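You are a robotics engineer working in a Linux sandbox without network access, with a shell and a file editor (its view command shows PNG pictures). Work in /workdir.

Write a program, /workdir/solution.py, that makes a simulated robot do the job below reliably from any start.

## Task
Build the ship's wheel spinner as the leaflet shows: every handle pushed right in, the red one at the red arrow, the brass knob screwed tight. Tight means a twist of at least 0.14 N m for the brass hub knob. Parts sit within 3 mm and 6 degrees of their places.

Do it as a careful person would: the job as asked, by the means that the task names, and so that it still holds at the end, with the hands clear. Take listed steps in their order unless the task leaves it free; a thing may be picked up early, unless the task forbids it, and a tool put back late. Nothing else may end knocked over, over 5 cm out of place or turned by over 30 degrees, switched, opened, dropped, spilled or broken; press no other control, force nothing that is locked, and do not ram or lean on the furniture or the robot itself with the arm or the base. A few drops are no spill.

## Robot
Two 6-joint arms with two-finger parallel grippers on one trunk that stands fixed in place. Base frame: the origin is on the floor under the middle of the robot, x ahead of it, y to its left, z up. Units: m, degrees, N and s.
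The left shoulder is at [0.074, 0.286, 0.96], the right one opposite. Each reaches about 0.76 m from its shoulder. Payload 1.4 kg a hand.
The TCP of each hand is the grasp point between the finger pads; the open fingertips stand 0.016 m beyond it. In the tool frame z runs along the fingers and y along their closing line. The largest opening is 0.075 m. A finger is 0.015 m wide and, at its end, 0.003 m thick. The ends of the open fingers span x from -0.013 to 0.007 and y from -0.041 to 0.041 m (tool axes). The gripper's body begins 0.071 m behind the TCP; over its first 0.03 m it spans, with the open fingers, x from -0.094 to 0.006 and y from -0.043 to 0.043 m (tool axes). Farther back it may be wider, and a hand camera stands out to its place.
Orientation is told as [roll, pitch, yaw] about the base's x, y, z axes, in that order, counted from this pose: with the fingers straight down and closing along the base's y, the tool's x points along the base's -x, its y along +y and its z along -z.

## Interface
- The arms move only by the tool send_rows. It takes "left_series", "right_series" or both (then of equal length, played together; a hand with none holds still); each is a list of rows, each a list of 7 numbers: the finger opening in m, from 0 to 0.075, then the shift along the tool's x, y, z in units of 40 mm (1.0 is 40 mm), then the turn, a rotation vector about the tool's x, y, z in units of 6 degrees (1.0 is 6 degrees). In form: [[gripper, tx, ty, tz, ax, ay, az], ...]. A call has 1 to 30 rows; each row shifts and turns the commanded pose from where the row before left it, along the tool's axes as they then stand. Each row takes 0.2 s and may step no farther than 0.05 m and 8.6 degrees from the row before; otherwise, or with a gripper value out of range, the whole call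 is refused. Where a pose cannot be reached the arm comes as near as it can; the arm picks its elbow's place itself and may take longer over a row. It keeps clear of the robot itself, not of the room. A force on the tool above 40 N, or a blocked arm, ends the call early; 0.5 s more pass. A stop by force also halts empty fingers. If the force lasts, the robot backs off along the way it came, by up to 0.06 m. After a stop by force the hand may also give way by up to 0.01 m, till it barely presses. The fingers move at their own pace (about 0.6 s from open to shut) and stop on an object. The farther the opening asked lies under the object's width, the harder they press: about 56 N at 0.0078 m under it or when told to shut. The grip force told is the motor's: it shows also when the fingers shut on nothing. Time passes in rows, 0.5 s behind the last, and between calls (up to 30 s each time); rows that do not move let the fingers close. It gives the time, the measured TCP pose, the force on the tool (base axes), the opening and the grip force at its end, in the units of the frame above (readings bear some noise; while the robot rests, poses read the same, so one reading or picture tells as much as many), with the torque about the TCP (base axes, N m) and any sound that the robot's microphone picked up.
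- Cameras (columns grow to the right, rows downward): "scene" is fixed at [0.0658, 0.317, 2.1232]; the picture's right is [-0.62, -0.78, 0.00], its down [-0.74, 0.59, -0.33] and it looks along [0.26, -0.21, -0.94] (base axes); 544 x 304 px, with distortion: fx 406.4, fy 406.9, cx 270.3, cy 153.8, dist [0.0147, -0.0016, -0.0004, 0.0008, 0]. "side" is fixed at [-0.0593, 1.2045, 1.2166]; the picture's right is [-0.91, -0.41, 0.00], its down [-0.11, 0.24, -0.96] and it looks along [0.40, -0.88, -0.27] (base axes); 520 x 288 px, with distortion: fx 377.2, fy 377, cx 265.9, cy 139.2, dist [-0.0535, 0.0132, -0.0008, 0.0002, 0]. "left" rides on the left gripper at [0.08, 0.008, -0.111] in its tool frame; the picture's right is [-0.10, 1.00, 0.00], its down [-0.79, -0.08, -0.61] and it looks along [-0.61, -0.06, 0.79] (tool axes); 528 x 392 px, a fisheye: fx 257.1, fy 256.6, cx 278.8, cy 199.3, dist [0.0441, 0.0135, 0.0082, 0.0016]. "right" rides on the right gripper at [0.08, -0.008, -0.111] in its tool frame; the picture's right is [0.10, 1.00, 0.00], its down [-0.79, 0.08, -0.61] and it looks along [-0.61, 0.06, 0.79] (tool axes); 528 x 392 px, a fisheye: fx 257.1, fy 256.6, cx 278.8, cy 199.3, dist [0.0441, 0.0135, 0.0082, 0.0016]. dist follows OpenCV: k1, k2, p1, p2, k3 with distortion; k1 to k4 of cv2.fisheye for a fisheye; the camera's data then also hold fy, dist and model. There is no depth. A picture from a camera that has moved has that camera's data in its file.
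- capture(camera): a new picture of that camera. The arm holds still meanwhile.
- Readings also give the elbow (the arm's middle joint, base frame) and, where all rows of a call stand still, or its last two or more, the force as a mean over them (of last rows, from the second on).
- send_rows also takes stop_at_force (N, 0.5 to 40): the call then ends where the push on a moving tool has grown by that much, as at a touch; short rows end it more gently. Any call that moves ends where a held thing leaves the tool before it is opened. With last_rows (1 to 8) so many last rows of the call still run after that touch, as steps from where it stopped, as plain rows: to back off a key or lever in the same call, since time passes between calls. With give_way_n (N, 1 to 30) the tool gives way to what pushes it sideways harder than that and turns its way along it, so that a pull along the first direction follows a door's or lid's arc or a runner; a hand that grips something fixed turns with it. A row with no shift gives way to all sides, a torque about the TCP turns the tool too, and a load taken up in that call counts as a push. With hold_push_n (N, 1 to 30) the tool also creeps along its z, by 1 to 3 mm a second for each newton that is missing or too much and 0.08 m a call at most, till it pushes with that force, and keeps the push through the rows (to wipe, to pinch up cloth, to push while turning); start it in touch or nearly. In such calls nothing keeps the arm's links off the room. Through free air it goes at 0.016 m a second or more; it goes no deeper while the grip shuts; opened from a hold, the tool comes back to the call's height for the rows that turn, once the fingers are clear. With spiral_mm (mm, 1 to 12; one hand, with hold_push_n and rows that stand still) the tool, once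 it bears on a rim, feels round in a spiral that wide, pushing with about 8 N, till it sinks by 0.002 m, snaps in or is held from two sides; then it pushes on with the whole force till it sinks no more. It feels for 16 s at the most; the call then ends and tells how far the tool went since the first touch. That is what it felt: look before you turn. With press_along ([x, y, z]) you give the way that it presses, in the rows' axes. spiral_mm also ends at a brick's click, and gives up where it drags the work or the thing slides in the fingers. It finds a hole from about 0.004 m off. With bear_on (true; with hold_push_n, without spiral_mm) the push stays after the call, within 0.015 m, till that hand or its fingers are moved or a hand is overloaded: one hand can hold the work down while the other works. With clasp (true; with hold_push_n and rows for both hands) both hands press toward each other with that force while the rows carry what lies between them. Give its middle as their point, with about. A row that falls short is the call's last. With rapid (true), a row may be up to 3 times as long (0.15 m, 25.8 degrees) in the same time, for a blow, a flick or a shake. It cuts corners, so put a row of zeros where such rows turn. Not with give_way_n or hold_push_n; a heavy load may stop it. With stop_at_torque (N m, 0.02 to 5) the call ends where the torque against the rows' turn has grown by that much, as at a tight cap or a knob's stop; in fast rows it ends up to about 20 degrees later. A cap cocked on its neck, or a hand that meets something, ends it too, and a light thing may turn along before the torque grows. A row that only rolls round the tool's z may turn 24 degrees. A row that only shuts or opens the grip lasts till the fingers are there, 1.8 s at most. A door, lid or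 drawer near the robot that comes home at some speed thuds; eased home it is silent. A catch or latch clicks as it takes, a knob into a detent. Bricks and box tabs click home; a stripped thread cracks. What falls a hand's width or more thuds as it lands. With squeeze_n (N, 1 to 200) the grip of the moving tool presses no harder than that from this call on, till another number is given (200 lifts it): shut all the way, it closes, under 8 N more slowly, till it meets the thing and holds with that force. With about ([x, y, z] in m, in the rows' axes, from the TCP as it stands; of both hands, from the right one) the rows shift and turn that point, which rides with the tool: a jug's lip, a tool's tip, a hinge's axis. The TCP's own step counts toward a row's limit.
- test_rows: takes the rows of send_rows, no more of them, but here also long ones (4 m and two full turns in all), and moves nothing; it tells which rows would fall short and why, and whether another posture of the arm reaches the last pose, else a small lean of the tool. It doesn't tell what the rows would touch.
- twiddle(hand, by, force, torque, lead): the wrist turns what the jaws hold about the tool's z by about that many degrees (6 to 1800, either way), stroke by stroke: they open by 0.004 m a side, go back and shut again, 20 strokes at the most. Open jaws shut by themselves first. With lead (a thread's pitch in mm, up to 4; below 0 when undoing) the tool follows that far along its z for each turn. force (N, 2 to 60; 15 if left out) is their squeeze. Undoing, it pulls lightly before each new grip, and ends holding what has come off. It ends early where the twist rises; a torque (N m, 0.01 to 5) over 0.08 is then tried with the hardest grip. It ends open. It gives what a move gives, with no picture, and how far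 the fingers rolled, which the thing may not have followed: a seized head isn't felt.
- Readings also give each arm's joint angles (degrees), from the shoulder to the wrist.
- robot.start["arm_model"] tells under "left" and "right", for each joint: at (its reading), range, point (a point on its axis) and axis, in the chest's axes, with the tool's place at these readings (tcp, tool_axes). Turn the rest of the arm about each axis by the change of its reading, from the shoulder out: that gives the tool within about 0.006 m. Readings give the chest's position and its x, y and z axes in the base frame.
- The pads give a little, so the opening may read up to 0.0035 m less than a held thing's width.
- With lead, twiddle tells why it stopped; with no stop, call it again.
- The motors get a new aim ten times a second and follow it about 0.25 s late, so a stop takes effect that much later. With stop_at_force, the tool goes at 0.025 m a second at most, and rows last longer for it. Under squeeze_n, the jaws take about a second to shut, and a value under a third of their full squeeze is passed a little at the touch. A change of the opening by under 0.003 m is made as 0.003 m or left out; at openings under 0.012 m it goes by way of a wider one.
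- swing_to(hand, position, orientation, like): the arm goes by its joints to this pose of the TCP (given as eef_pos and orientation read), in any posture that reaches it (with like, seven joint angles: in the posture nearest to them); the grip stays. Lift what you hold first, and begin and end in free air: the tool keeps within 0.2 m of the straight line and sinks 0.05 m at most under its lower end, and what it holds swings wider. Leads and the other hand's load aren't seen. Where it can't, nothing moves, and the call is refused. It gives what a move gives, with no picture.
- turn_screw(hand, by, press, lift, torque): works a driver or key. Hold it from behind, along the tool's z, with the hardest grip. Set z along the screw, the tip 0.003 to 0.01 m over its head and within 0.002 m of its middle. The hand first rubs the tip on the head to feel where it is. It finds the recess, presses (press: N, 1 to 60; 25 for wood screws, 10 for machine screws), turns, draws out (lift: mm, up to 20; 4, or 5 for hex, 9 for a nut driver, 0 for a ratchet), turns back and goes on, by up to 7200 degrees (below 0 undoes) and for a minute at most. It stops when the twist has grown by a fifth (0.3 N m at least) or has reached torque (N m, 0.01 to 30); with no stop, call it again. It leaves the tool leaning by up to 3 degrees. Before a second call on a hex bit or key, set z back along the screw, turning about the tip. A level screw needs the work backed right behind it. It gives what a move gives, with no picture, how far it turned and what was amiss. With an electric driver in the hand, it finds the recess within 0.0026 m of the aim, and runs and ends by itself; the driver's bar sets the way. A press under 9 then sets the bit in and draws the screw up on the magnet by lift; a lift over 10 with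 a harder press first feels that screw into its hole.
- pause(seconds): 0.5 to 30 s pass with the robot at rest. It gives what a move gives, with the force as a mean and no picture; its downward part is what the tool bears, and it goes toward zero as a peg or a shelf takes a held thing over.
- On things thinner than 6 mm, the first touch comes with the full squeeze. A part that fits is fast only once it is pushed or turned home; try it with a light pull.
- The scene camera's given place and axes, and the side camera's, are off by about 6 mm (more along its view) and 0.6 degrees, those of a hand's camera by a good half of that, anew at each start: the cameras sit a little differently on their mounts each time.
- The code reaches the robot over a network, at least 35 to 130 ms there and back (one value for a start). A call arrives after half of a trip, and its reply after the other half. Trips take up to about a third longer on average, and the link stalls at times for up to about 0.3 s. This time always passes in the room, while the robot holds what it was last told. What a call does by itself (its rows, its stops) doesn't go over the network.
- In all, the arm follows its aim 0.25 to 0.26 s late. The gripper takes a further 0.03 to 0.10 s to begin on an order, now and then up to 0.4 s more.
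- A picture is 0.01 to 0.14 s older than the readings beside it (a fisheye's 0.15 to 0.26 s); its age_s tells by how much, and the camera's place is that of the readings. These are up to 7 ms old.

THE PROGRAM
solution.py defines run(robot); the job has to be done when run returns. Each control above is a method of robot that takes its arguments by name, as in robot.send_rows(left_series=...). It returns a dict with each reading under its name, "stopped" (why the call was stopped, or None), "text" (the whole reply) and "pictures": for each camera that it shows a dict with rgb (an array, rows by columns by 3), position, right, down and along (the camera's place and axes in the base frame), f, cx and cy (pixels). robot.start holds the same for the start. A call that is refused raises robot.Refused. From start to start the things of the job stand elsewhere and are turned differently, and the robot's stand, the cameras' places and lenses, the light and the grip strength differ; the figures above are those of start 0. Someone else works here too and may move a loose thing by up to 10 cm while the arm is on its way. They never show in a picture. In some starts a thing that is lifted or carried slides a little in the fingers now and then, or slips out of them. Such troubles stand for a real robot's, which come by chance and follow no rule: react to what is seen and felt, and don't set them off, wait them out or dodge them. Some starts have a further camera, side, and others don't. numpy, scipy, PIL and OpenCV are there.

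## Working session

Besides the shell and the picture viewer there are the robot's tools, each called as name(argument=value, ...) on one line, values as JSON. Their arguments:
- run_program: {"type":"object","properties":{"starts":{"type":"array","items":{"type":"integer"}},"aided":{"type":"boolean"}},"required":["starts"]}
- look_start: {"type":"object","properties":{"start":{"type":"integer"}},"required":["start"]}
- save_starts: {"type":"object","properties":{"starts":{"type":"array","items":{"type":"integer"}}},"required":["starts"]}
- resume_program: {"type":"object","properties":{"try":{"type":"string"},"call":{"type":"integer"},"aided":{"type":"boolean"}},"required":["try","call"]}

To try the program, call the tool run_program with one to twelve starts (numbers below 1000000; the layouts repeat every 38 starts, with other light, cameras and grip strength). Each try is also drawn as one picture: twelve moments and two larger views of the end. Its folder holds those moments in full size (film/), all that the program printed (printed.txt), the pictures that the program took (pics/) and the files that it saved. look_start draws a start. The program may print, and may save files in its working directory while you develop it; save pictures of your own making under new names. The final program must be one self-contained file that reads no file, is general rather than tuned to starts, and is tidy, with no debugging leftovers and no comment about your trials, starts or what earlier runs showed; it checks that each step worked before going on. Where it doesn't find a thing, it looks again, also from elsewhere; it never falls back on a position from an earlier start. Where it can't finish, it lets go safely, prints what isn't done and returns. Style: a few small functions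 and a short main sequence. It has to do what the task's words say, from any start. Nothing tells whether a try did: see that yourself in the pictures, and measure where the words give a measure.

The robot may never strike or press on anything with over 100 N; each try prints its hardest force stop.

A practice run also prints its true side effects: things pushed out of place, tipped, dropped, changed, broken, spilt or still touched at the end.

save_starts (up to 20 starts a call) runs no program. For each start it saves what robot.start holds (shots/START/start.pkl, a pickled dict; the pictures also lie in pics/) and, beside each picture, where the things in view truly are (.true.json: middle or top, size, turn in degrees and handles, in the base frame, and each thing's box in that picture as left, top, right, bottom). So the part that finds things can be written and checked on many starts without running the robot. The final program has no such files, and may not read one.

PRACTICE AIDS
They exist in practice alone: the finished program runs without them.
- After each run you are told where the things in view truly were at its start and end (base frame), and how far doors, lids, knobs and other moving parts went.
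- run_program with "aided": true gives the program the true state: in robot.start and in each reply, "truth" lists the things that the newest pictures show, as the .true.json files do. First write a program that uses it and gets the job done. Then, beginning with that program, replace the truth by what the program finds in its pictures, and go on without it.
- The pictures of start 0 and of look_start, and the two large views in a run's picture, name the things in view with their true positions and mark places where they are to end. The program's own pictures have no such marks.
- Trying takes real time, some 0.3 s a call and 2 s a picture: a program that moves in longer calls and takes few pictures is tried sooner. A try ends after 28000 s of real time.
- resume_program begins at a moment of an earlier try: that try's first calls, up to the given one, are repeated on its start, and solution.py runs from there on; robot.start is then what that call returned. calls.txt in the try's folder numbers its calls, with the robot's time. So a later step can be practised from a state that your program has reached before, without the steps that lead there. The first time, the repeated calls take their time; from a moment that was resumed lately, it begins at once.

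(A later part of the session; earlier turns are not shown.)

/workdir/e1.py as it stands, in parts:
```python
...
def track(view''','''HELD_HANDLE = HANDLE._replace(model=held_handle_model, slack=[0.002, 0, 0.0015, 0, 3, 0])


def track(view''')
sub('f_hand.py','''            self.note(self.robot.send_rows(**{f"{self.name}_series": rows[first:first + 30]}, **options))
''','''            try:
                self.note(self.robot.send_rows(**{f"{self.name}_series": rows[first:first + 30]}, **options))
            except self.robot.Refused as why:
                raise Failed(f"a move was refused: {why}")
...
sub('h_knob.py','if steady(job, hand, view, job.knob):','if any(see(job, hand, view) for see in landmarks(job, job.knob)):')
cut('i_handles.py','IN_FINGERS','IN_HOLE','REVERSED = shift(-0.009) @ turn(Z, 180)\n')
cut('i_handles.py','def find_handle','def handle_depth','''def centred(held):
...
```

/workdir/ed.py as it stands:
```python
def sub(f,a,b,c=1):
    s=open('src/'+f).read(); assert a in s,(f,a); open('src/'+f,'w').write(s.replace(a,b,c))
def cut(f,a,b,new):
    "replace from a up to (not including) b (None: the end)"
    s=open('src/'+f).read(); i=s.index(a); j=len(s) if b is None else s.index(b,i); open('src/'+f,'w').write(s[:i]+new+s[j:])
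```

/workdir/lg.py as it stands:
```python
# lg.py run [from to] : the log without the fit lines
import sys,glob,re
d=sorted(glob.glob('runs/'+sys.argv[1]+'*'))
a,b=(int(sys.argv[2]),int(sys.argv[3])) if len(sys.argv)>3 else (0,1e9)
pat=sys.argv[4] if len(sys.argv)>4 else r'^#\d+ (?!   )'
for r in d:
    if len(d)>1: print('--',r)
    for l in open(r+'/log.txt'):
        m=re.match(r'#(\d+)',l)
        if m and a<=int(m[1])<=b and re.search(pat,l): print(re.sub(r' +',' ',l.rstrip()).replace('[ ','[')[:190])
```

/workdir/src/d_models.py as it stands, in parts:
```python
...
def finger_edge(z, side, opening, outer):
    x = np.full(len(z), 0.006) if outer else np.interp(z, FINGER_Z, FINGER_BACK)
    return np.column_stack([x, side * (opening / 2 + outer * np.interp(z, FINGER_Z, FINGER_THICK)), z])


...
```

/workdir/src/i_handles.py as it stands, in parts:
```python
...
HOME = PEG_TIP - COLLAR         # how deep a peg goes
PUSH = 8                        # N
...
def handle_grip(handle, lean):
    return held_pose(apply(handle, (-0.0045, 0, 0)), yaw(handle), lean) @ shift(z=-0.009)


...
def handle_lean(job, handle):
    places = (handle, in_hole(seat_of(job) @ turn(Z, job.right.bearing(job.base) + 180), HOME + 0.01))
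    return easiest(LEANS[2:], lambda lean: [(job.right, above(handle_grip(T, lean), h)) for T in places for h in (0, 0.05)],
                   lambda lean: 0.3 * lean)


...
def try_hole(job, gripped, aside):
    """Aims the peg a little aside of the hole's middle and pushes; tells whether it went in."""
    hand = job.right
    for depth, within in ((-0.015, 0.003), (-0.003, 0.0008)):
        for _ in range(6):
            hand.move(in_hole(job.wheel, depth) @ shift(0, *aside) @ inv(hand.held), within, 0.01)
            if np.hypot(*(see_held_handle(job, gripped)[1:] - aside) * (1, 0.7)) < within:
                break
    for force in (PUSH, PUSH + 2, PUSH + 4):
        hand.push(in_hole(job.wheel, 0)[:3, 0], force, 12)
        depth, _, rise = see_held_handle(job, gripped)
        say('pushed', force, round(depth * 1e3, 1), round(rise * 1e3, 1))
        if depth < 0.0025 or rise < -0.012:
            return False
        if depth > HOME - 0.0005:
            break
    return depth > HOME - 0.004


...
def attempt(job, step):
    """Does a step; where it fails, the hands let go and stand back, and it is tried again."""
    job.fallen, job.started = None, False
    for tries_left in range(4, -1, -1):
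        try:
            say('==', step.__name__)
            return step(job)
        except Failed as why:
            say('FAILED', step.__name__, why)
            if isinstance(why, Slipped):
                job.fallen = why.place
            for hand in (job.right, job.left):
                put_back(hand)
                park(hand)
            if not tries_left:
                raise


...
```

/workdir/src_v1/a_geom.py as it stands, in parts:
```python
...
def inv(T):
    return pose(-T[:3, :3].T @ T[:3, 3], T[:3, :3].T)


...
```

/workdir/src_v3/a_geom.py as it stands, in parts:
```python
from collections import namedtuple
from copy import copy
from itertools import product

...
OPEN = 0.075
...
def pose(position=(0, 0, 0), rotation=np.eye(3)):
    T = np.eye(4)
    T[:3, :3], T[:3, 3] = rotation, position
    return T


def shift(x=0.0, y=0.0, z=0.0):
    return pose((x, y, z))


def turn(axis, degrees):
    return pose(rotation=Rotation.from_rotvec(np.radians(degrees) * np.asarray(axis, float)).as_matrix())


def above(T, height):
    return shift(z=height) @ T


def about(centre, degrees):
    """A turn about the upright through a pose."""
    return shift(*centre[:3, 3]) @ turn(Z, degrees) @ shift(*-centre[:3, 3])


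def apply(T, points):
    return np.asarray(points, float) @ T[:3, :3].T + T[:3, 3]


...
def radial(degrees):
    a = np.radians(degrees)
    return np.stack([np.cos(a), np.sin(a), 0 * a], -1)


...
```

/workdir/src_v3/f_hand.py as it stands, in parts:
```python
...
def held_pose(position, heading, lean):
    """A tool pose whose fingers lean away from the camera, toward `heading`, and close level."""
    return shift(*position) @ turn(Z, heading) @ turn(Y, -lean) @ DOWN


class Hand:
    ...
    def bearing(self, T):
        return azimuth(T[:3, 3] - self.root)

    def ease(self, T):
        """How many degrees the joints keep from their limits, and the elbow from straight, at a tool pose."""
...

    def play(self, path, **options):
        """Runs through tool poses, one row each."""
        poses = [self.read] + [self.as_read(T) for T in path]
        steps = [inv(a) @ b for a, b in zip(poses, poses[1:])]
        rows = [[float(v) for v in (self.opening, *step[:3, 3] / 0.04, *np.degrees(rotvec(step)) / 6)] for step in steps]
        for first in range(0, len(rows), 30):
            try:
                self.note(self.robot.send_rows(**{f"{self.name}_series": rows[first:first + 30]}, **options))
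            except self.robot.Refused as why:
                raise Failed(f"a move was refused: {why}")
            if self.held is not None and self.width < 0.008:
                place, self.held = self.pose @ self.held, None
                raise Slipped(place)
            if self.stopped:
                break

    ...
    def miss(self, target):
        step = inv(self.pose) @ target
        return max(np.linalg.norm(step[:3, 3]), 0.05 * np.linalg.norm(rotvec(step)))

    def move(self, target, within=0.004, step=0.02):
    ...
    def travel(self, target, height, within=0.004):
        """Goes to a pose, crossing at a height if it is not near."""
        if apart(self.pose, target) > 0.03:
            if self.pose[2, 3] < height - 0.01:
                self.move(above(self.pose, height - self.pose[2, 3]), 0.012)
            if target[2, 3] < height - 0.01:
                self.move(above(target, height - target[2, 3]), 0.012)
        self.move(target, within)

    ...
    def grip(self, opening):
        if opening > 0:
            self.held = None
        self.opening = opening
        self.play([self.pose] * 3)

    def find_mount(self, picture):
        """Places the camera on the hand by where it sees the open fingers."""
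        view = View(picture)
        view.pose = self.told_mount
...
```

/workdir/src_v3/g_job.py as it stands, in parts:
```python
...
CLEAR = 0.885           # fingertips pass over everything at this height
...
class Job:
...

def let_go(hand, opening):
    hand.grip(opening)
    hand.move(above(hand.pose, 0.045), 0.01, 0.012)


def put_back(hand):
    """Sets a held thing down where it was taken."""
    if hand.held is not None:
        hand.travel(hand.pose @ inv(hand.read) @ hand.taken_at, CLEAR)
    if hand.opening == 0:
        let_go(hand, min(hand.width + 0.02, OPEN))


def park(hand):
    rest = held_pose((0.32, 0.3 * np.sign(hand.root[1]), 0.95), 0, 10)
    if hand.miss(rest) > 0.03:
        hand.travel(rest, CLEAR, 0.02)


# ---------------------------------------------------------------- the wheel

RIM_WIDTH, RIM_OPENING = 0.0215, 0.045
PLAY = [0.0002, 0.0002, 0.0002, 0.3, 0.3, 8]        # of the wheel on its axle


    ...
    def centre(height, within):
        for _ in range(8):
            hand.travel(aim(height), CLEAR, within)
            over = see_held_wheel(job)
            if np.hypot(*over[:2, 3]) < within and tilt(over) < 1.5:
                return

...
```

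```bash
cd /workdir; cat > jumps.py <<'EOF'
import pickle, glob, sys, numpy as np
for d in sorted(glob.glob(f'runs/{sys.argv[1]}*')):
    log = pickle.load(open(d + '/log.pkl', 'rb')); last = {}; out = []
    for n in log['notes']:
        H = []
        for t in n['truth'] or []:
            c = np.array(t['centre']); name = t['name']
            if 'biscuit' in name: continue
            if name == 'wheel handle':
                if c[2] < 0.785 or (c[2] < .795 and t['tilt'] not in (90, 0) and abs(t['tilt']-90) > 8 and t['tilt'] > 8): H.append(tuple(c))
                continue
            if name in last:
                m, p = last[name]
                if np.linalg.norm(c - p) > 0.015 and (abs(c[2] - p[2]) < 0.004 and not ('red' in name and c[2] > .8) and not ('knob' in name and c[2] > .83)): out.append(f"{name[:12]} #{m}-{n['tag'][0]} {np.round((c-p)*1e3).astype(int)}")
            last[name] = n['tag'][0], c
        if H and not any('stray' in o for o in out): out.append(f"stray #{n['tag'][0]} {H}")
    print(d[5:], '; '.join(out))
EOF
python3 jumps.py 02[3-7]
```

```text
023_start0 striped menu #9-9 [ 17 810   3]; striped menu #13-13 [ -17 -810   -3]; striped menu #13-16 [ 17 810   3]; striped menu #16-16 [ -17 -810   -3]; striped menu #25-25 [ 17 810   3]; striped menu #25-28 [ -17 -810   -3]; striped menu #28-28 [ 17 810   3]; striped menu #28-32 [ -17 -810   -3]; striped menu #32-32 [ 17 810   3]; striped menu #32-36 [ -17 -810   -3]; striped menu #36-36 [ 17 810   3]; striped menu #36-40 [ -17 -810   -3]; striped menu #40-40 [ 17 810   3]; striped menu #40-43 [ -17 -810   -3]; striped menu #43-43 [ 17 810   3]; striped menu #43-48 [ -17 -810   -3]; striped menu #48-48 [ 17 810   3]; striped menu #48-53 [ -17 -810   -3]; brass hub kn #66-72 [-216  151    3];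 striped menu #90-95 [ 17 810   3]; striped menu #95-95 [ -17 -810   -3]; striped menu #95-99 [ 17 810   3]; striped menu #99-99 [ -17 -810   -3]; striped menu #99-105 [ 17 810   3]; striped menu #105-105 [ -17 -810   -3]; striped menu #105-111 [ 17 810   3]; striped menu #111-111 [ -17 -810   -3]; striped menu #111-117 [ 17 810   3]; striped menu #117-117 [ -17 -810   -3]; striped menu #117-120 [ 17 810   3]; striped menu #120-120 [ -17 -810   -3]; striped menu #120-123 [ 17 810   3]; striped menu #123-123 [ -17 -810   -3]; striped menu #123-129 [ 17 810   3]; striped menu #129-129 [ -17 -810   -3]; striped menu #129-134 [ 17 810   3]; striped menu #134-134 [ -17 -810   -3]; striped menu #134-137 [ 17 810   3]; striped menu #137-137 [ -17 -810   -3]; striped menu #137-143 [ 17 810   3]; striped menu #143-143 [ -17 -810   -3]; striped menu #143-149 [ 17 810   3]; striped menu #149-149 [ -17 -810   -3]; striped menu #149-152 [ 17 810   3]; striped menu #152-152 [ -17 -810   -3]; striped menu #152-155 [ 17 810   3]; striped menu #155-155 [ -17 -810   -3]; striped menu #155-161 [ 17 810   3]; striped menu #161-161 [ -17 -810   -3]; striped menu #161-164 [ 17 810   3]; striped menu #164-164 [ -17 -810   -3]; striped menu #164-167 [ 17 810   3]; striped menu #167-167 [ -17 -810   -3]; striped menu #167-172 [ 17 810   3]; striped menu #172-172 [ -17 -810   -3]; striped menu #172-179 [ 17 810   3]; striped menu #179-179 [ -17 -810   -3]; striped menu #179-186 [ 17 810   3]; striped menu #186-186 [ -17 -810   -3]; striped menu #186-192 [ 17 810   3]; striped menu #192-192 [ -17 -810   -3]; striped menu #192-201 [ 17 810   3]; striped menu #201-201 [ -17 -810   -3]; striped menu #201-207 [ 17 810   3]; striped menu #207-207 [ -17 -810   -3]; striped menu #207-214 [ 17 810   3]; striped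 menu #214-214 [ -17 -810   -3]; striped menu #214-221 [ 17 810   3]; striped menu #221-221 [ -17 -810   -3]; striped menu #221-228 [ 17 810   3]; striped menu #228-228 [ -17 -810   -3]; striped menu #228-234 [ 17 810   3]; striped menu #234-234 [ -17 -810   -3]; striped menu #234-241 [ 17 810   3]; striped menu #241-241 [ -17 -810   -3]; striped menu #241-247 [ 17 810   3]; striped menu #247-247 [ -17 -810   -3]; striped menu #247-254 [ 17 810   3]; striped menu #254-254 [ -17 -810   -3]; striped menu #254-260 [ 17 810   3]; striped menu #260-260 [ -17 -810   -3]; striped menu #260-267 [ 17 810   3]; striped menu #267-267 [ -17 -810   -3]; striped menu #267-274 [ 17 810   3]; striped menu #274-274 [ -17 -810   -3]; striped menu #274-280 [ 17 810   3]; striped menu #280-280 [ -17 -810   -3]; striped menu #280-287 [ 17 810   3]; striped menu #287-287 [ -17 -810   -3]; striped menu #287-293 [ 17 810   3]; striped menu #293-293 [ -17 -810   -3]; striped menu #293-299 [ 17 810   3]; striped menu #299-299 [ -17 -810   -3]; striped menu #299-306 [ 17 810   3]; striped menu #306-306 [ -17 -810   -3]; striped menu #306-312 [ 17 810   3]; striped menu #312-312 [ -17 -810   -3]; striped menu #312-318 [ 17 810   3]; striped menu #318-318 [ -17 -810   -3]; striped menu #323-327 [ 17 810   3]; striped menu #327-327 [ -17 -810   -3]; striped menu #327-334 [ 17 810   3]; striped menu #334-337 [ -17 -810   -3]; striped menu #350-355 [ 17 810   3]; striped menu #442-445 [ -17 -810   -3]; striped menu #445-445 [ 17 810   3]; striped menu #448-448 [ -17 -810   -3]; striped menu #451-451 [ 17 810   3]; striped menu #451-454 [ -17 -810   -3]; striped menu #454-454 [ 17 810   3]; striped menu #468-471 [ -17 -810   -3]; striped menu #471-471 [ 17 810   3]; striped menu #474-474 [ -17 -810   -3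]; striped menu #477-477 [ 17 810   3]; striped menu #477-480 [ -17 -810   -3]; striped menu #480-480 [ 17 810   3]; striped menu #496-499 [ -17 -810   -3]; striped menu #499-499 [ 17 810   3]; striped menu #502-502 [ -17 -810   -3]; striped menu #505-505 [ 17 810   3]; striped menu #505-508 [ -17 -810   -3]; striped menu #508-508 [ 17 810   3]; striped menu #522-525 [ -17 -810   -3]; striped menu #525-525 [ 17 810   3]; striped menu #528-528 [ -17 -810   -3]; striped menu #531-531 [ 17 810   3]; striped menu #531-534 [ -17 -810   -3]; striped menu #534-534 [ 17 810   3]
023_start1 striped menu #9-9 [ 17 810   3]; striped menu #9-13 [ -17 -810   -3]; striped menu #13-13 [ 17 810   3]; striped menu #13-16 [ -17 -810   -3]; striped menu #16-16 [ 17 810   3]; striped menu #16-24 [ -17 -810   -3]; brass hub kn #46-51 [-43  55   0]
023_start2 striped menu #9-9 [ 17 810   3]; striped menu #9-13 [ -17 -810   -3]; striped menu #24-24 [ 17 810   3]; striped menu #24-27 [ -17 -810   -3]; striped menu #27-27 [ 17 810   3]; striped menu #27-31 [ -17 -810   -3]; striped menu #31-31 [ 17 810   3]; striped menu #31-37 [ -17 -810   -3]; striped menu #37-37 [ 17 810   3]; striped menu #37-43 [ -17 -810   -3]; striped menu #43-43 [ 17 810   3]; striped menu #43-46 [ -17 -810   -3]; striped menu #46-46 [ 17 810   3]; striped menu #46-49 [ -17 -810   -3]; striped menu #49-49 [ 17 810   3]; striped menu #49-54 [ -17 -810   -3]; striped menu #54-54 [ 17 810   3]; striped menu #54-59 [ -17 -810   -3]; side plate #16-89 [    0 -1480     0]
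023_start4 striped menu #9-9 [ 17 810   3]; striped menu #9-13 [ -17 -810   -3]; striped menu #13-13 [ 17 810   3]; striped menu #13-16 [ -17 -810   -3]; striped menu #16-16 [ 17 810   3]; striped menu #16-24 [ -17 -810   -3]; striped menu #304-304 [ 17 810   3]; striped menu #304-310 [ -17 -810   -3]; striped menu #310-310 [ 17 810   3]; striped menu #310-317 [ -17 -810   -3]; striped menu #317-317 [ 17 810   3]; striped menu #317-324 [ -17 -810   -3]; striped menu #324-324 [ 17 810   3]; striped menu #324-331 [ -17 -810   -3]; striped menu #331-331 [ 17 810   3]; striped menu #331-338 [ -17 -810   -3]; striped menu #338-338 [ 17 810   3]; striped menu #338-344 [ -17 -810   -3]; striped menu #344-344 [ 17 810   3]; striped menu #344-351 [ -17 -810   -3]; striped menu #351-351 [ 17 810   3]; striped menu #351-357 [ -17 -810   -3]; striped menu #357-357 [ 17 810   3]; striped menu #357-364 [ -17 -810   -3]; striped menu #364-364 [ 17 810   3]; striped menu #364-371 [ -17 -810   -3]; striped menu #371-371 [ 17 810   3]; striped menu #371-378 [ -17 -810   -3]; striped menu #378-378 [ 17 810   3]; striped menu #378-384 [ -17 -810   -3]; striped menu #384-384 [ 17 810   3]; striped menu #384-391 [ -17 -810   -3]; striped menu #391-391 [ 17 810   3]; striped menu #391-397 [ -17 -810   -3]; striped menu #397-397 [ 17 810   3]; striped menu #397-403 [ -17 -810   -3]; striped menu #403-403 [ 17 810   3]; striped menu #403-410 [ -17 -810   -3]; striped menu #410-410 [ 17 810   3]; striped menu #410-415 [ -17 -810   -3]; striped menu #419-419 [ 17 810   3]; striped menu #427-427 [ -17 -810   -3]; striped menu #434-434 [ 17 810   3]; striped menu #441-441 [ -17 -810   -3]; striped menu #448-448 [ 17 810   3]; striped menu #453-453 [ -17 -810   -3]; striped menu #456-456 [ 17 810   3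]; striped menu #456-460 [ -17 -810   -3]; striped menu #468-473 [ 17 810   3]; striped menu #534-534 [ -17 -810   -3]; striped menu #534-539 [ 17 810   3]; striped menu #539-539 [ -17 -810   -3]; striped menu #542-542 [ 17 810   3]; striped menu #545-545 [ -17 -810   -3]; striped menu #548-548 [ 17 810   3]; striped menu #548-551 [ -17 -810   -3]; striped menu #551-560 [ 17 810   3]; striped menu #560-560 [ -17 -810   -3]; striped menu #560-565 [ 17 810   3]; striped menu #565-565 [ -17 -810   -3]; striped menu #568-568 [ 17 810   3]; striped menu #571-571 [ -17 -810   -3]; striped menu #574-574 [ 17 810   3]; striped menu #574-577 [ -17 -810   -3]; striped menu #577-577 [ 17 810   3]; striped menu #586-586 [ -17 -810   -3]; striped menu #586-591 [ 17 810   3]; striped menu #591-591 [ -17 -810   -3]; striped menu #594-594 [ 17 810   3]; striped menu #597-597 [ -17 -810   -3]; striped menu #600-600 [ 17 810   3]; striped menu #600-603 [ -17 -810   -3]; striped menu #603-603 [ 17 810   3]; striped menu #612-612 [ -17 -810   -3]; striped menu #612-617 [ 17 810   3]; striped menu #617-617 [ -17 -810   -3]; striped menu #620-620 [ 17 810   3]; striped menu #623-623 [ -17 -810   -3]; striped menu #626-626 [ 17 810   3]; striped menu #626-629 [ -17 -810   -3]; striped menu #629-629 [ 17 810   3]
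024_start0 striped menu #9-9 [ 17 810   3]; striped menu #13-13 [ -17 -810   -3]; striped menu #13-16 [ 17 810   3]; striped menu #16-16 [ -17 -810   -3]; striped menu #24-24 [ 17 810   3]; striped menu #24-27 [ -17 -810   -3]; striped menu #27-27 [ 17 810   3]; striped menu #27-31 [ -17 -810   -3]; striped menu #31-31 [ 17 810   3]; striped menu #31-37 [ -17 -810   -3]; striped menu #37-37 [ 17 810   3]; striped menu #37-40 [ -17 -810   -3]; striped menu #40-40 [ 17 810   3]; striped menu #40-46 [ -17 -810   -3]; striped menu #46-46 [ 17 810   3]; striped menu #46-52 [ -17 -810   -3]; striped menu #52-52 [ 17 810   3]; striped menu #52-58 [ -17 -810   -3]; striped menu #58-58 [ 17 810   3]; striped menu #58-61 [ -17 -810   -3]; striped menu #61-61 [ 17 810   3]; striped menu #61-66 [ -17 -810   -3]; striped menu #66-66 [ 17 810   3]; striped menu #66-71 [ -17 -810   -3]; striped menu #111-111 [ 17 810   3]; striped menu #114-114 [ -17 -810   -3]; striped menu #114-120 [ 17 810   3]; striped menu #120-120 [ -17 -810   -3]; striped menu #120-126 [ 17 810   3]; striped menu #126-126 [ -17 -810   -3]; striped menu #126-132 [ 17 810   3]; striped menu #132-132 [ -17 -810   -3]; striped menu #132-138 [ 17 810   3]; striped menu #138-138 [ -17 -810   -3]; striped menu #138-141 [ 17 810   3]; striped menu #141-141 [ -17 -810   -3]; striped menu #141-146 [ 17 810   3]; striped menu #146-146 [ -17 -810   -3]; striped menu #149-152 [ 17 810   3]; striped menu #152-152 [ -17 -810   -3]; striped menu #158-158 [ 17 810   3]; striped menu #158-163 [ -17 -810   -3]; striped menu #163-163 [ 17 810   3]; striped menu #163-166 [ -17 -810   -3]; striped menu #166-169 [ 17 810   3]; striped menu #169-169 [ -17 -810   -3]; striped menu #172-175 [ 17 810   3]; striped menu #175-175 [ -17 -810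   -3]; striped menu #180-180 [ 17 810   3]; striped menu #180-183 [ -17 -810   -3]; striped menu #183-186 [ 17 810   3]; striped menu #186-186 [ -17 -810   -3]; striped menu #192-192 [ 17 810   3]; striped menu #192-197 [ -17 -810   -3]; striped menu #197-197 [ 17 810   3]; striped menu #197-200 [ -17 -810   -3]; striped menu #200-203 [ 17 810   3]; striped menu #203-203 [ -17 -810   -3]; striped menu #206-209 [ 17 810   3]; striped menu #209-209 [ -17 -810   -3]; striped menu #214-214 [ 17 810   3]; striped menu #214-217 [ -17 -810   -3]; striped menu #217-220 [ 17 810   3]; striped menu #220-220 [ -17 -810   -3]; striped menu #226-226 [ 17 810   3]
024_start1 striped menu #9-9 [ 17 810   3]; striped menu #9-13 [ -17 -810   -3]; striped menu #13-13 [ 17 810   3]; striped menu #13-16 [ -17 -810   -3]; striped menu #16-16 [ 17 810   3]; striped menu #16-26 [ -17 -810   -3]
024_start10 striped menu #9-9 [ 17 810   3]; striped menu #9-13 [ -17 -810   -3]; striped menu #13-13 [ 17 810   3]; striped menu #13-17 [ -17 -810   -3]; striped menu #17-17 [ 17 810   3]; striped menu #17-26 [ -17 -810   -3]; striped menu #38-38 [ 17 810   3]; striped menu #38-41 [ -17 -810   -3]; striped menu #41-41 [ 17 810   3]; striped menu #41-46 [ -17 -810   -3]; striped menu #46-46 [ 17 810   3]; striped menu #46-51 [ -17 -810   -3]; marshmallow  #92-92 [ 0 23 -1]; striped menu #87-92 [ 17 810   3]; marshmallow  #95-95 [  0 -23   1]; marshmallow  #95-98 [ 0 23 -1]; striped menu #123-134 [ -17 -810   -3]; striped menu #146-151 [ 17 810   3]; marshmallow  #151-151 [ 0 23 -1]; striped menu #151-160 [ -17 -810   -3]; marshmallow  #151-179 [  0 -23   1]; marshmallow  #179-179 [ 0 23 -1]; marshmallow  #208-208 [ 0 23 -1]; marshmallow  #233-233 [ 0 23 -1]; striped menu #228-233 [ 17 810   3]
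024_start2 striped menu #9-9 [ 17 810   3]; striped menu #9-13 [ -17 -810   -3]; striped menu #13-16 [ 17 810   3]; striped menu #16-24 [ -17 -810   -3]; striped menu #24-24 [ 17 810   3]; striped menu #24-28 [ -17 -810   -3]; striped menu #28-28 [ 17 810   3]; striped menu #28-32 [ -17 -810   -3]; striped menu #32-32 [ 17 810   3]; striped menu #32-38 [ -17 -810   -3]; striped menu #38-38 [ 17 810   3]; striped menu #38-41 [ -17 -810   -3]; striped menu #41-41 [ 17 810   3]; striped menu #41-46 [ -17 -810   -3]; striped menu #46-46 [ 17 810   3]; striped menu #46-51 [ -17 -810   -3]; side plate #16-77 [    0 -1480     0]; striped menu #122-122 [ 17 810   3]; striped menu #122-128 [ -17 -810   -3]
024_start22 striped menu #6-9 [ 17 810   3]; striped menu #13-13 [ -17 -810   -3]; striped menu #13-16 [ 17 810   3]; striped menu #16-16 [ -17 -810   -3]
024_start4 striped menu #9-9 [ 17 810   3]; striped menu #9-12 [ -17 -810   -3]; striped menu #12-12 [ 17 810   3]; striped menu #12-15 [ -17 -810   -3]; striped menu #15-15 [ 17 810   3]; striped menu #15-24 [ -17 -810   -3]
024_start6 striped menu #6-9 [ 17 810   3]; striped menu #9-9 [ -17 -810   -3]; striped menu #9-13 [ 17 810   3]; striped menu #13-13 [ -17 -810   -3]; striped menu #13-16 [ 17 810   3]; striped menu #16-16 [ -17 -810   -3]; striped menu #24-37 [ 17 810   3]; striped menu #44-52 [ -17 -810   -3]; striped menu #52-65 [ 17 810   3]; striped menu #73-83 [ -17 -810   -3]; striped menu #83-95 [ 17 810   3]; striped menu #149-154 [ -17 -810   -3]; long woven b #73-158 [  34 -838    0]; brass hub kn #180-183 [ 42 -50   0]; marshmallow  #198-198 [ 0 23 -1]; striped menu #193-198 [ 17 810   3]; marshmallow  #201-201 [ 0 23 -1]; marshmallow  #207-207 [ 0 23 -1]; marshmallow  #213-213 [  0 -23   1]; marshmallow  #218-218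 [  0 -23   1]; marshmallow  #224-224 [  0 -23   1]; marshmallow  #228-228 [  0 -23   1]; marshmallow  #231-231 [  0 -23   1]; marshmallow  #237-237 [ 0 23 -1]; marshmallow  #241-241 [  0 -23   1]; marshmallow  #247-247 [  0 -23   1]; marshmallow  #253-253 [ 0 23 -1]; striped menu #253-264 [ -17 -810   -3]; marshmallow  #281-281 [ 0 23 -1]; striped menu #276-281 [ 17 810   3]; striped menu #281-291 [ -17 -810   -3]; marshmallow  #308-308 [ 0 23 -1]; striped menu #303-308 [ 17 810   3]; striped menu #308-318 [ -17 -810   -3]; marshmallow  #336-336 [ 0 23 -1]; striped menu #331-336 [ 17 810   3]; striped menu #336-346 [ -17 -810   -3]; marshmallow  #361-361 [ 0 23 -1]; striped menu #356-361 [ 17 810   3]
< truncated lines 12-26 >
...9 [ -17 -810   -3]; striped menu #344-351 [ 17 810   3]; striped menu #373-383 [ -17 -810   -3]; striped menu #399-399 [ 17 810   3]; striped menu #399-402 [ -17 -810   -3]; striped menu #402-402 [ 17 810   3]; striped menu #427-437 [ -17 -810   -3]; striped menu #454-454 [ 17 810   3]; striped menu #454-457 [ -17 -810   -3]; striped menu #457-457 [ 17 810   3]; striped menu #480-490 [ -17 -810   -3]; striped menu #509-516 [ 17 810   3]; striped menu #528-538 [ -17 -810   -3]; striped menu #554-554 [ 17 810   3]; striped menu #554-557 [ -17 -810   -3]; striped menu #557-564 [ 17 810   3]; striped menu #577-587 [ -17 -810   -3]; striped menu #606-613 [ 17 810   3]; striped menu #645-655 [ -17 -810   -3]
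027_start64 striped menu #7-7 [ 17 810   3]; striped menu #10-14 [ -17 -810   -3]; striped menu #14-14 [ 17 810   3]; striped menu #17-17 [ -17 -810   -3]; striped menu #379-379 [ 17 810   3]; striped menu #379-383 [ -17 -810   -3]; striped menu #386-393 [ 17 810   3]; striped menu #423-433 [ -17 -810   -3]; striped menu #449-449 [ 17 810   3]; striped menu #449-452 [ -17 -810   -3]; striped menu #452-452 [ 17 810   3]; striped menu #476-486 [ -17 -810   -3]; striped menu #503-503 [ 17 810   3]; striped menu #503-506 [ -17 -810   -3]; striped menu #506-506 [ 17 810   3]; striped menu #528-538 [ -17 -810   -3]; striped menu #560-569 [ 17 810   3]; striped menu #586-596 [ -17 -810   -3]; striped menu #608-608 [ 17 810   3]; striped menu #608-613 [ -17 -810   -3]; striped menu #613-613 [ 17 810   3]; striped menu #613-616 [ -17 -810   -3]; striped menu #616-616 [ 17 810   3]; striped menu #642-652 [ -17 -810   -3]; striped menu #673-682 [ 17 810   3]; striped menu #695-705 [ -17 -810   -3]
027_start71 striped menu #7-10 [ 17 810   3]; striped menu #25-25 [ -17 -810   -3]; striped menu #25-28 [ 17 810   3]; striped menu #28-28 [ -17 -810   -3]; striped menu #28-32 [ 17 810   3]; striped menu #32-32 [ -17 -810   -3]; striped menu #32-35 [ 17 810   3]; striped menu #35-35 [ -17 -810   -3]; striped menu #35-40 [ 17 810   3]; striped menu #40-40 [ -17 -810   -3]; striped menu #40-43 [ 17 810   3]; striped menu #43-43 [ -17 -810   -3]; striped menu #43-46 [ 17 810   3]; striped menu #46-46 [ -17 -810   -3]; striped menu #46-49 [ 17 810   3]; striped menu #49-49 [ -17 -810   -3]; striped menu #49-54 [ 17 810   3]; striped menu #54-54 [ -17 -810   -3]; striped menu #96-96 [ 17 810   3]; striped menu #96-99 [ -17 -810   -3]; striped menu #99-99 [ 17 810   3]; striped menu #99-103 [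 -17 -810   -3]; striped menu #103-103 [ 17 810   3]; striped menu #103-109 [ -17 -810   -3]; striped menu #109-109 [ 17 810   3]; striped menu #109-112 [ -17 -810   -3]; striped menu #112-112 [ 17 810   3]; striped menu #112-118 [ -17 -810   -3]; striped menu #118-118 [ 17 810   3]; striped menu #118-121 [ -17 -810   -3]; striped menu #121-121 [ 17 810   3]; striped menu #121-125 [ -17 -810   -3]; striped menu #125-125 [ 17 810   3]; striped menu #125-128 [ -17 -810   -3]; striped menu #128-128 [ 17 810   3]; striped menu #128-131 [ -17 -810   -3]; striped menu #131-131 [ 17 810   3]; striped menu #131-134 [ -17 -810   -3]; striped menu #134-134 [ 17 810   3]; striped menu #134-139 [ -17 -810   -3]; striped menu #139-139 [ 17 810   3]; striped menu #139-143 [ -17 -810   -3]; striped menu #143-143 [ 17 810   3]; striped menu #143-146 [ -17 -810   -3]; striped menu #146-146 [ 17 810   3]; striped menu #146-150 [ -17 -810   -3]; striped menu #150-150 [ 17 810   3]; striped menu #150-153 [ -17 -810   -3]; striped menu #153-153 [ 17 810   3]; striped menu #153-158 [ -17 -810   -3]; striped menu #158-158 [ 17 810   3]; striped menu #158-161 [ -17 -810   -3]; striped menu #161-161 [ 17 810   3]; striped menu #161-166 [ -17 -810   -3]; striped menu #166-166 [ 17 810   3]; striped menu #166-169 [ -17 -810   -3]; striped menu #169-169 [ 17 810   3]; striped menu #169-174 [ -17 -810   -3]; striped menu #174-174 [ 17 810   3]; striped menu #174-177 [ -17 -810   -3]; striped menu #177-177 [ 17 810   3]; striped menu #177-183 [ -17 -810   -3]; striped menu #183-183 [ 17 810   3]; striped menu #183-188 [ -17 -810   -3]; striped menu #188-188 [ 17 810   3]; striped menu #188-191 [ -17 -810   -3]; striped menu #191-191 [ 17 810   3]; striped menu #191-197 [ -17 -810   -3]; striped menu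 #197-197 [ 17 810   3]; striped menu #197-200 [ -17 -810   -3]; striped menu #200-200 [ 17 810   3]; striped menu #200-203 [ -17 -810   -3]; striped menu #203-203 [ 17 810   3]; striped menu #203-215 [ -17 -810   -3]; striped menu #230-230 [ 17 810   3]; striped menu #230-233 [ -17 -810   -3]; striped menu #233-233 [ 17 810   3]; striped menu #233-239 [ -17 -810   -3]; striped menu #239-239 [ 17 810   3]; striped menu #239-244 [ -17 -810   -3]; striped menu #244-244 [ 17 810   3]; striped menu #244-247 [ -17 -810   -3]; striped menu #247-247 [ 17 810   3]; striped menu #247-253 [ -17 -810   -3]; striped menu #253-253 [ 17 810   3]; striped menu #253-256 [ -17 -810   -3]; striped menu #256-256 [ 17 810   3]; striped menu #256-260 [ -17 -810   -3]; striped menu #260-260 [ 17 810   3]; striped menu #260-266 [ -17 -810   -3]; striped menu #266-266 [ 17 810   3]; striped menu #266-272 [ -17 -810   -3]; striped menu #272-272 [ 17 810   3]; striped menu #272-275 [ -17 -810   -3]; striped menu #275-275 [ 17 810   3]; striped menu #275-278 [ -17 -810   -3]; striped menu #278-278 [ 17 810   3]; striped menu #278-284 [ -17 -810   -3]; striped menu #284-284 [ 17 810   3]; striped menu #284-287 [ -17 -810   -3]; striped menu #287-287 [ 17 810   3]; striped menu #287-293 [ -17 -810   -3]; striped menu #293-293 [ 17 810   3]; striped menu #293-296 [ -17 -810   -3]; striped menu #296-296 [ 17 810   3]; striped menu #296-299 [ -17 -810   -3]; striped menu #299-299 [ 17 810   3]; striped menu #299-305 [ -17 -810   -3]; striped menu #305-305 [ 17 810   3]; striped menu #305-309 [ -17 -810   -3]; striped menu #309-309 [ 17 810   3]; striped menu #309-312 [ -17 -810   -3]; striped menu #312-312 [ 17 810   3]; striped menu #312-317 [ -17 -810   -3]; striped menu #317-317 [ 17 810   3]; striped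 menu #317-323 [ -17 -810   -3]; striped menu #323-323 [ 17 810   3]; striped menu #323-332 [ -17 -810   -3]; striped menu #332-332 [ 17 810   3]; striped menu #332-340 [ -17 -810   -3]; striped menu #340-340 [ 17 810   3]; striped menu #340-346 [ -17 -810   -3]; striped menu #346-346 [ 17 810   3]; striped menu #346-354 [ -17 -810   -3]; striped menu #354-354 [ 17 810   3]; striped menu #361-361 [ -17 -810   -3]; striped menu #361-367 [ 17 810   3]; striped menu #367-367 [ -17 -810   -3]; striped menu #367-373 [ 17 810   3]; striped menu #373-373 [ -17 -810   -3]; striped menu #373-379 [ 17 810   3]; striped menu #379-379 [ -17 -810   -3]; striped menu #379-387 [ 17 810   3]; striped menu #387-387 [ -17 -810   -3]; striped menu #387-393 [ 17 810   3]; striped menu #393-393 [ -17 -810   -3]; striped menu #393-399 [ 17 810   3]; striped menu #399-399 [ -17 -810   -3]; striped menu #399-408 [ 17 810   3]; striped menu #408-408 [ -17 -810   -3]; striped menu #408-414 [ 17 810   3]; striped menu #414-414 [ -17 -810   -3]; striped menu #414-421 [ 17 810   3]; striped menu #421-421 [ -17 -810   -3]; striped menu #421-427 [ 17 810   3]; striped menu #427-427 [ -17 -810   -3]; striped menu #427-433 [ 17 810   3]; striped menu #433-433 [ -17 -810   -3]; striped menu #433-439 [ 17 810   3]; striped menu #439-439 [ -17 -810   -3]; striped menu #439-445 [ 17 810   3]; striped menu #445-445 [ -17 -810   -3]; striped menu #445-451 [ 17 810   3]; striped menu #451-451 [ -17 -810   -3]; striped menu #451-459 [ 17 810   3]; striped menu #459-459 [ -17 -810   -3]; striped menu #459-465 [ 17 810   3]; striped menu #465-465 [ -17 -810   -3]; striped menu #477-477 [ 17 810   3]; striped menu #477-482 [ -17 -810   -3]; striped menu #482-482 [ 17 810   3]; striped menu #482-486 [ -17 -810   -3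]; striped menu #490-497 [ 17 810   3]; striped menu #519-529 [ -17 -810   -3]; striped menu #541-541 [ 17 810   3]; striped menu #541-545 [ -17 -810   -3]; striped menu #545-545 [ 17 810   3]; striped menu #545-548 [ -17 -810   -3]; striped menu #548-548 [ 17 810   3]; striped menu #568-578 [ -17 -810   -3]; striped menu #590-590 [ 17 810   3]; striped menu #590-594 [ -17 -810   -3]; striped menu #594-594 [ 17 810   3]; striped menu #594-597 [ -17 -810   -3]; striped menu #597-597 [ 17 810   3]; striped menu #619-629 [ -17 -810   -3]; striped menu #641-641 [ 17 810   3]; striped menu #641-645 [ -17 -810   -3]; striped menu #665-665 [ 17 810   3]; striped menu #665-670 [ -17 -810   -3]; striped menu #670-670 [ 17 810   3]; striped menu #670-675 [ -17 -810   -3]; striped menu #679-688 [ 17 810   3]; striped menu #710-720 [ -17 -810   -3]; striped menu #732-732 [ 17 810   3]; striped menu #732-736 [ -17 -810   -3]; striped menu #736-736 [ 17 810   3]; striped menu #736-739 [ -17 -810   -3]; striped menu #739-739 [ 17 810   3]; striped menu #769-779 [ -17 -810   -3]; striped menu #791-791 [ 17 810   3]; striped menu #791-795 [ -17 -810   -3]; striped menu #815-815 [ 17 810   3]; striped menu #815-820 [ -17 -810   -3]; striped menu #820-820 [ 17 810   3]; striped menu #820-824 [ -17 -810   -3]; striped menu #827-834 [ 17 810   3]; striped menu #862-872 [ -17 -810   -3]
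027_start72 striped menu #7-10 [ 17 810   3]; striped menu #17-24 [ -17 -810   -3]; striped menu #289-297 [ 17 810   3]; striped menu #315-325 [ -17 -810   -3]; striped menu #341-341 [ 17 810   3]; striped menu #341-344 [ -17 -810   -3]; striped menu #344-344 [ 17 810   3]; striped menu #373-383 [ -17 -810   -3]; striped menu #395-395 [ 17 810   3]; striped menu #395-399 [ -17 -810   -3]; striped menu #399-399 [ 17 810   3]; striped menu #399-402 [ -17 -810   -3]; striped menu #402-402 [ 17 810   3]; striped menu #420-430 [ -17 -810   -3]; striped menu #450-458 [ 17 810   3]; striped menu #531-541 [ -17 -810   -3]; striped menu #555-555 [ 17 810   3]; striped menu #555-559 [ -17 -810   -3]; striped menu #562-569 [ 17 810   3]; striped menu #628-639 [ -17 -810   -3]; striped menu #651-651 [ 17 810   3]; striped menu #651-655 [ -17 -810   -3]; striped menu #658-667 [ 17 810   3]; striped menu #691-701 [ -17 -810   -3]
027_start73 striped menu #7-10 [ 17 810   3]; striped menu #17-24 [ -17 -810   -3]; striped menu #86-86 [ 17 810   3]; striped menu #86-90 [ -17 -810   -3]; striped menu #90-90 [ 17 810   3]; striped menu #90-93 [ -17 -810   -3]; striped menu #93-93 [ 17 810   3]; striped menu #93-99 [ -17 -810   -3]; striped menu #99-99 [ 17 810   3]; striped menu #99-103 [ -17 -810   -3]; striped menu #103-103 [ 17 810   3]; striped menu #106-106 [ -17 -810   -3]; striped menu #106-109 [ 17 810   3]; striped menu #109-109 [ -17 -810   -3]; striped menu #115-115 [ 17 810   3]; striped menu #115-118 [ -17 -810   -3]; striped menu #118-118 [ 17 810   3]; striped menu #118-121 [ -17 -810   -3]; striped menu #121-121 [ 17 810   3]; striped menu #121-126 [ -17 -810   -3]; striped menu #126-126 [ 17 810   3]; striped menu #132-132 [ -17 -810   -3]; striped menu #132-135 [ 17 810   3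]; striped menu #135-135 [ -17 -810   -3]; striped menu #141-141 [ 17 810   3]; striped menu #141-146 [ -17 -810   -3]; striped menu #146-146 [ 17 810   3]; striped menu #146-150 [ -17 -810   -3]; striped menu #150-150 [ 17 810   3]; striped menu #150-153 [ -17 -810   -3]; striped menu #153-153 [ 17 810   3]; striped menu #153-159 [ -17 -810   -3]; striped menu #159-159 [ 17 810   3]; striped menu #159-165 [ -17 -810   -3]; striped menu #165-165 [ 17 810   3]; striped menu #165-168 [ -17 -810   -3]; striped menu #168-168 [ 17 810   3]; striped menu #168-173 [ -17 -810   -3]; striped menu #173-173 [ 17 810   3]; striped menu #181-181 [ -17 -810   -3]; striped menu #181-188 [ 17 810   3]; striped menu #188-188 [ -17 -810   -3]; striped menu #188-195 [ 17 810   3]; striped menu #195-195 [ -17 -810   -3]; striped menu #204-204 [ 17 810   3]; striped menu #212-212 [ -17 -810   -3]; striped menu #212-220 [ 17 810   3]; striped menu #220-220 [ -17 -810   -3]; striped menu #220-226 [ 17 810   3]; striped menu #226-226 [ -17 -810   -3]; striped menu #226-233 [ 17 810   3]; striped menu #233-233 [ -17 -810   -3]; striped menu #233-242 [ 17 810   3]; striped menu #242-242 [ -17 -810   -3]; striped menu #242-249 [ 17 810   3]; striped menu #249-249 [ -17 -810   -3]; striped menu #249-255 [ 17 810   3]; striped menu #255-255 [ -17 -810   -3]; striped menu #255-261 [ 17 810   3]; striped menu #261-261 [ -17 -810   -3]; striped menu #261-268 [ 17 810   3]; striped menu #268-268 [ -17 -810   -3]; striped menu #268-276 [ 17 810   3]; striped menu #276-276 [ -17 -810   -3]; striped menu #276-284 [ 17 810   3]; striped menu #284-284 [ -17 -810   -3]; striped menu #284-291 [ 17 810   3]; striped menu #291-291 [ -17 -810   -3]; striped menu #291-298 [ 17 810   3]; striped menu #298-298 [ -17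 -810   -3]; striped menu #298-304 [ 17 810   3]; striped menu #304-304 [ -17 -810   -3]; striped menu #304-312 [ 17 810   3]; striped menu #312-312 [ -17 -810   -3]; striped menu #312-319 [ 17 810   3]; striped menu #319-319 [ -17 -810   -3]; striped menu #319-325 [ 17 810   3]; striped menu #325-325 [ -17 -810   -3]; striped menu #325-332 [ 17 810   3]; striped menu #332-332 [ -17 -810   -3]; striped menu #349-349 [ 17 810   3]; striped menu #349-356 [ -17 -810   -3]; striped menu #363-363 [ 17 810   3]; striped menu #363-370 [ -17 -810   -3]; striped menu #375-375 [ 17 810   3]; striped menu #375-379 [ -17 -810   -3]; striped menu #399-399 [ 17 810   3]; striped menu #399-405 [ -17 -810   -3]; striped menu #405-405 [ 17 810   3]; striped menu #405-409 [ -17 -810   -3]; striped menu #412-420 [ 17 810   3]; striped menu #429-440 [ -17 -810   -3]; striped menu #453-453 [ 17 810   3]; striped menu #453-457 [ -17 -810   -3]; striped menu #457-457 [ 17 810   3]; striped menu #457-460 [ -17 -810   -3]; striped menu #460-460 [ 17 810   3]; striped menu #488-498 [ -17 -810   -3]; striped menu #510-510 [ 17 810   3]; striped menu #510-514 [ -17 -810   -3]; striped menu #514-514 [ 17 810   3]; striped menu #514-517 [ -17 -810   -3]; striped menu #517-517 [ 17 810   3]; striped menu #540-550 [ -17 -810   -3]; striped menu #562-562 [ 17 810   3]; striped menu #562-566 [ -17 -810   -3]; striped menu #589-589 [ 17 810   3]; striped menu #589-594 [ -17 -810   -3]; striped menu #594-594 [ 17 810   3]; striped menu #594-598 [ -17 -810   -3]; striped menu #619-619 [ 17 810   3]; striped menu #619-624 [ -17 -810   -3]; striped menu #624-624 [ 17 810   3]; striped menu #624-628 [ -17 -810   -3]; striped menu #650-650 [ 17 810   3]; striped menu #650-655 [ -17 -810   -3]; striped menu #655-655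 [ 17 810   3]; striped menu #655-659 [ -17 -810   -3]; striped menu #680-680 [ 17 810   3]; striped menu #680-686 [ -17 -810   -3]; striped menu #686-686 [ 17 810   3]; striped menu #686-690 [ -17 -810   -3]
```

```bash
cd /workdir; sed -i "s/if 'biscuit' in name: continue/if not any(k in name for k in ('wheel', 'knob', 'spinner base', 'handle board')): continue/; s/print(d\[5:\], '; '.join(out))/out and print(d[5:], '; '.join(out)[:200])/" jumps.py; python3 jumps.py 02[2-7] | head -30
```

```text
023_start0 brass hub kn #66-72 [-216  151    3]
023_start1 brass hub kn #46-51 [-43  55   0]
024_start6 brass hub kn #180-183 [ 42 -50   0]
025_start0 brass hub kn #66-70 [-42  59   0]
025_start4 stray #638 [(np.float64(0.367), np.float64(0.088), np.float64(0.779))]
026_start2 numbered spi #94-100 [-11 -16   0]; ship wheel #94-100 [-11 -15   0]; numbered spi #184-187 [15 14  0]; ship wheel #184-187 [15 14  1]
027_start44 ship wheel #797-800 [12 10  1]
027_start48 numbered spi #601-607 [-10 -13   0]; ship wheel #601-607 [-10 -13   1]
```

```bash
cd /workdir; cat > /tmp/e.py <<'EOF'
from ed import *
sub('a_geom.py','from copy import copy\n','from contextlib import suppress\nfrom copy import copy\n')
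sub('a_geom.py','''def about(centre, degrees):
    """A turn about the upright through a pose."""
    return shift(*centre[:3, 3]) @ turn(Z, degrees) @ shift(*-centre[:3, 3])''','''def about(centre, degrees, axis=Z):
    """A turn about an axis through a pose."""
    return shift(*centre[:3, 3]) @ turn(axis, degrees) @ shift(*-centre[:3, 3])''')
sub('f_hand.py','''    def play(self, path, **options):''','''    def eased(self, T):
        """A pose, with the fingers leaning further outward where the arm would be too straight."""
        poses = {lean: about(T, -lean, radial(self.bearing(T) + 90)) @ T for lean in range(0, 21, 4)}
        return poses[max(poses, key=lambda lean: min(self.ease(poses[lean]), 4) - 0.1 * lean)]

    def play(self, path, **options):''')
sub('f_hand.py','''                self.move(above(self.pose, height - self.pose[2, 3]), 0.012)
            if target[2, 3] < height - 0.01:
                self.move(above(target, height - target[2, 3]), 0.012)''','''                self.move(self.eased(above(self.pose, height - self.pose[2, 3])), 0.012)
            if target[2, 3] < height - 0.01:
                self.move(self.eased(above(target, height - target[2, 3])), 0.012)''')
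sub('f_hand.py','''        self.opening = opening
        self.play([self.pose] * 3)
''','''        self.opening = opening
        for _ in range(3):
            self.play([self.pose] * 3)
            if not self.stopped:
                return
''')
cut('g_job.py','def let_go(hand, opening):','# ---------------------------------------------------------------- the wheel','''def let_go(hand, opening):
    hand.grip(opening)
    hand.move(hand.eased(above(hand.pose, 0.045)), 0.01, 0.012)


def park(hand):
    rest = held_pose((0.32, 0.3 * np.sign(hand.root[1]), 0.95), 0, 10)
    if hand.miss(rest) > 0.03:
        hand.travel(rest, CLEAR, 0.02)


def stand_back(hand):
    """Sets a held thing down where it was taken, lets go and withdraws, as far as each of these can be done."""
    if hand.held is not None:
        with suppress(Failed):
            hand.travel(hand.pose @ inv(hand.read) @ hand.taken_at, CLEAR)
    if hand.opening == 0:
        with suppress(Failed):
            let_go(hand, min(hand.width + 0.02, OPEN))
    with suppress(Failed):
        park(hand)


''')
sub('i_handles.py','''            for hand in (job.right, job.left):
                put_back(hand)
                park(hand)
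''','''            stand_back(job.right)
            stand_back(job.left)
''')
sub('i_handles.py','''    for hand in (job.right, job.left):
        park(hand)''','''    stand_back(job.right)
    stand_back(job.left)''')
sub('i_handles.py','''    for force in (PUSH, PUSH + 2, PUSH + 4):
''','''    for force in (PUSH, PUSH + 2):
''')
sub('i_handles.py','''        if depth > HOME - 0.0005:
            break
    return depth > HOME - 0.004
''','''        if depth > HOME - 0.0025:
            break
    return depth > HOME - 0.005
''')
sub('i_handles.py','''[(job.right, above(handle_grip(T, lean), h)) for T in places for h in (0, 0.05)],''','''[(job.right, above(handle_grip(T, lean), h)) for T in places for h in (0, 0.05)]
                   + [(job.right, handle_grip(places[1], lean - 6))],''')
EOF
PYTHONPATH=. python3 /tmp/e.py; python3 lg.py 027_start73 0 900 'take|FAILED|held' | cut -c1-120 | tail -32
```

```text
#59 held [6.9 -0. 19.7] tilt [-0. -33.] yaw -158.2
#76 take 0.0308 0.0008
#78 held [1.9 0.1 21.3] tilt [-0.1 -10. ] yaw 140.2
#346 take 0.0218 0.0014
#360 take 0.0218 0.0012
#372 take 0.0218 0.0011
#384 take 0.0254 0.002
#386 FAILED fit_handle the right hand missed its grip
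#402 take 0.0218 0.0016
#415 take 0.0166 0.0011
#415 held [-3. 0. 10.7] tilt [-0. -33.1] yaw 180.0
#450 take 0.022 0.0017
#462 take 0.0164 0.0012
#462 held [-3.9 0. 10.6] tilt [-0. -33.] yaw -180.0
#507 take 0.0218 0.0011
#519 take 0.0164 0.0018
#519 held [-3.3 -0. 9.8] tilt [-0. -32.9] yaw 180.0
#559 take 0.0221 0.0024
#574 take 0.0254 0.0007
#576 FAILED fit_handle the right hand missed its grip
#591 take 0.0221 0.0017
#604 take 0.0254 0.0012
#606 FAILED fit_handle the right hand missed its grip
#621 take 0.0218 0.0012
#635 take 0.0254 0.0011
#637 FAILED fit_handle the right hand missed its grip
#652 take 0.0218 0.0019
#664 take 0.0254 0.0011
#666 FAILED fit_handle the right hand missed its grip
#683 take 0.0218 0.0016
#698 take 0.0254 0.0008
#700 FAILED fit_handle the right hand missed its grip
```

```bash
cd /workdir; python3 - <<'EOF'
exec(open('dev.py').read())
z=np.linspace(-.04,.016,200)
for lean in (14,20,25,30,35,40):
    G=held_pose((0,0,0),0,lean)@shift(z=-.009)
    a=apply(G,finger_edge(z,1,.0165,False)); b=apply(G,finger_edge(z,1,.0165,True))
    print(lean,'front',(a[a[:,2]<.011,0].max()*1e3).round(1),'rear',(b[b[:,2]<-.0005,0].min()*1e3).round(1),'lowest',(b[:,2].min()*1e3).round(1))
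EOF
for s in 38 41 44 46 48 53 60 63 64 71 72 73; do echo -n "$s: "; python3 lg.py 027_start$s 0 900 'handle lean' | awk '{printf "%s ", $4}'; python3 lg.py 027_start$s 0 900 'in hand' | awk '{printf "%s ", $5}' | tr -d '[' | cut -c1-100; done
```

```text
14 front 13.7 rear -6.0 lowest -8.2
20 front 11.9 rear -6.1 lowest -8.6
25 front 10.8 rear -6.3 lowest -8.9
30 front 9.6 rear -6.6 lowest -9.1
35 front 8.6 rear -6.9 lowest -9.2
40 front 7.6 rear -7.3 lowest -9.2
38: 20 20 -0. -0.3 -0.1 0.1 0.2 0.2 -0. 0.6 0.8 0. -0.5 -1. -1.8 
41: 20 20 20 20 20 20 -0.1 0. 0.3 0.3 0.1 0.7 1.2 1.4 1.6 1.4 1.4 1.5 1.1 0.9 1.3 1.5 1.5 1. 0.6 0.6 1.1 0.9 0.8 0.1 0.4 0
44: 20 20 20 20 -0. -0.7 -0.3 -0.3 -0.6 0. -0.7 0.2 -0.2 -0.5 0.1 0.6 0.2 -0.2 0.5 0.1 0.2 -0.4 -0.6 -0.7 0.4 0.9 0.
46: 25 25 25 25 25 25 1.4 1.8 2. 1.7 1.9 1.9 1.7 -0.4 0.1 -0. -0.2 0.7 0.7 0.5 0.4 0.5 0.5 0.5 0.7 0.7 0.4 0.7 0.6 1. 1. 0
48: 35 35 35 35 35 35 -0. -0. -0. -0.2 -0.1 -0.1 -0.1 -0.3 -0.3 -0.1 0.3 0.3 0.4 0.3 0.6 0.6 0.6 0.7 0.5 0.1 0.1 0.2 0.1 0
53: 20 20 20 20 20 20 20 1.4 1.4 1.4 1.3 1. 1.5 1. 0.5 0.4 0.1 0.6 0.9 0.9 0.6 1.4 1.6 1.3 0.9 0.5 1. 0.7 0.3 -0. -0.4 1. 1.1
60: 20 20 20 20 20 20 -0.9 -0.6 -0.5 -0.3 -0.5 -0.7 0.3 0.1 -0.1 -0.5 -0.1 1. 0.8 0.7 0.3 -0.2 0.8 0.7 0.5 0.3 0. -0.7 -0.
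63: 20 20 20 20 20 20 -0.9 -0.7 -0.9 -0.6 -0.5 -0.5 -0.6 -0.1 0.8 0.5 0.8 0.7 0.4 0.6 1. 0.9 1.3 0.9 0.6 1.4 1.5 1.4 1. 0.
64: 20 20 20 20 20 20 -0. 0.5 0.5 0.4 0.3 0.1 0.2 0.5 0.1 0.6 1.1 0.8 0.7 0.7 1.1 1.3 1. 1.1 1. -0.5 0.2 -0.1 0.1 0.1 0.1 
71: 30 30 30 35 35 30 30 30 -0.3 0.5 0.5 0.5 0.4 0.5 0.2 0.5 0.4 0.5 0.6 0.1 1. 1.1 1.1 1. 1. 0.8 0.6 0.8 0.6 0.8 0.1 0.2 0.4 0.
72: 20 20 20 20 20 20 -0.5 -0.2 -0.1 -0.4 -0.3 -0.5 0.1 0.7 0.3 0.3 0.2 0.2 0.1 0.3 0.7 0.4 0.1 -0.2 -0. -0. 0. -0.2 0.2 0
73: 35 35 35 35 40 40 40 40 40 0.7 0.9 0.9 0.6 0.5 0.4 0.4 0.4 0.5 0.6 0.4 0.6 0.7 0.7 0.7 0.8 
```

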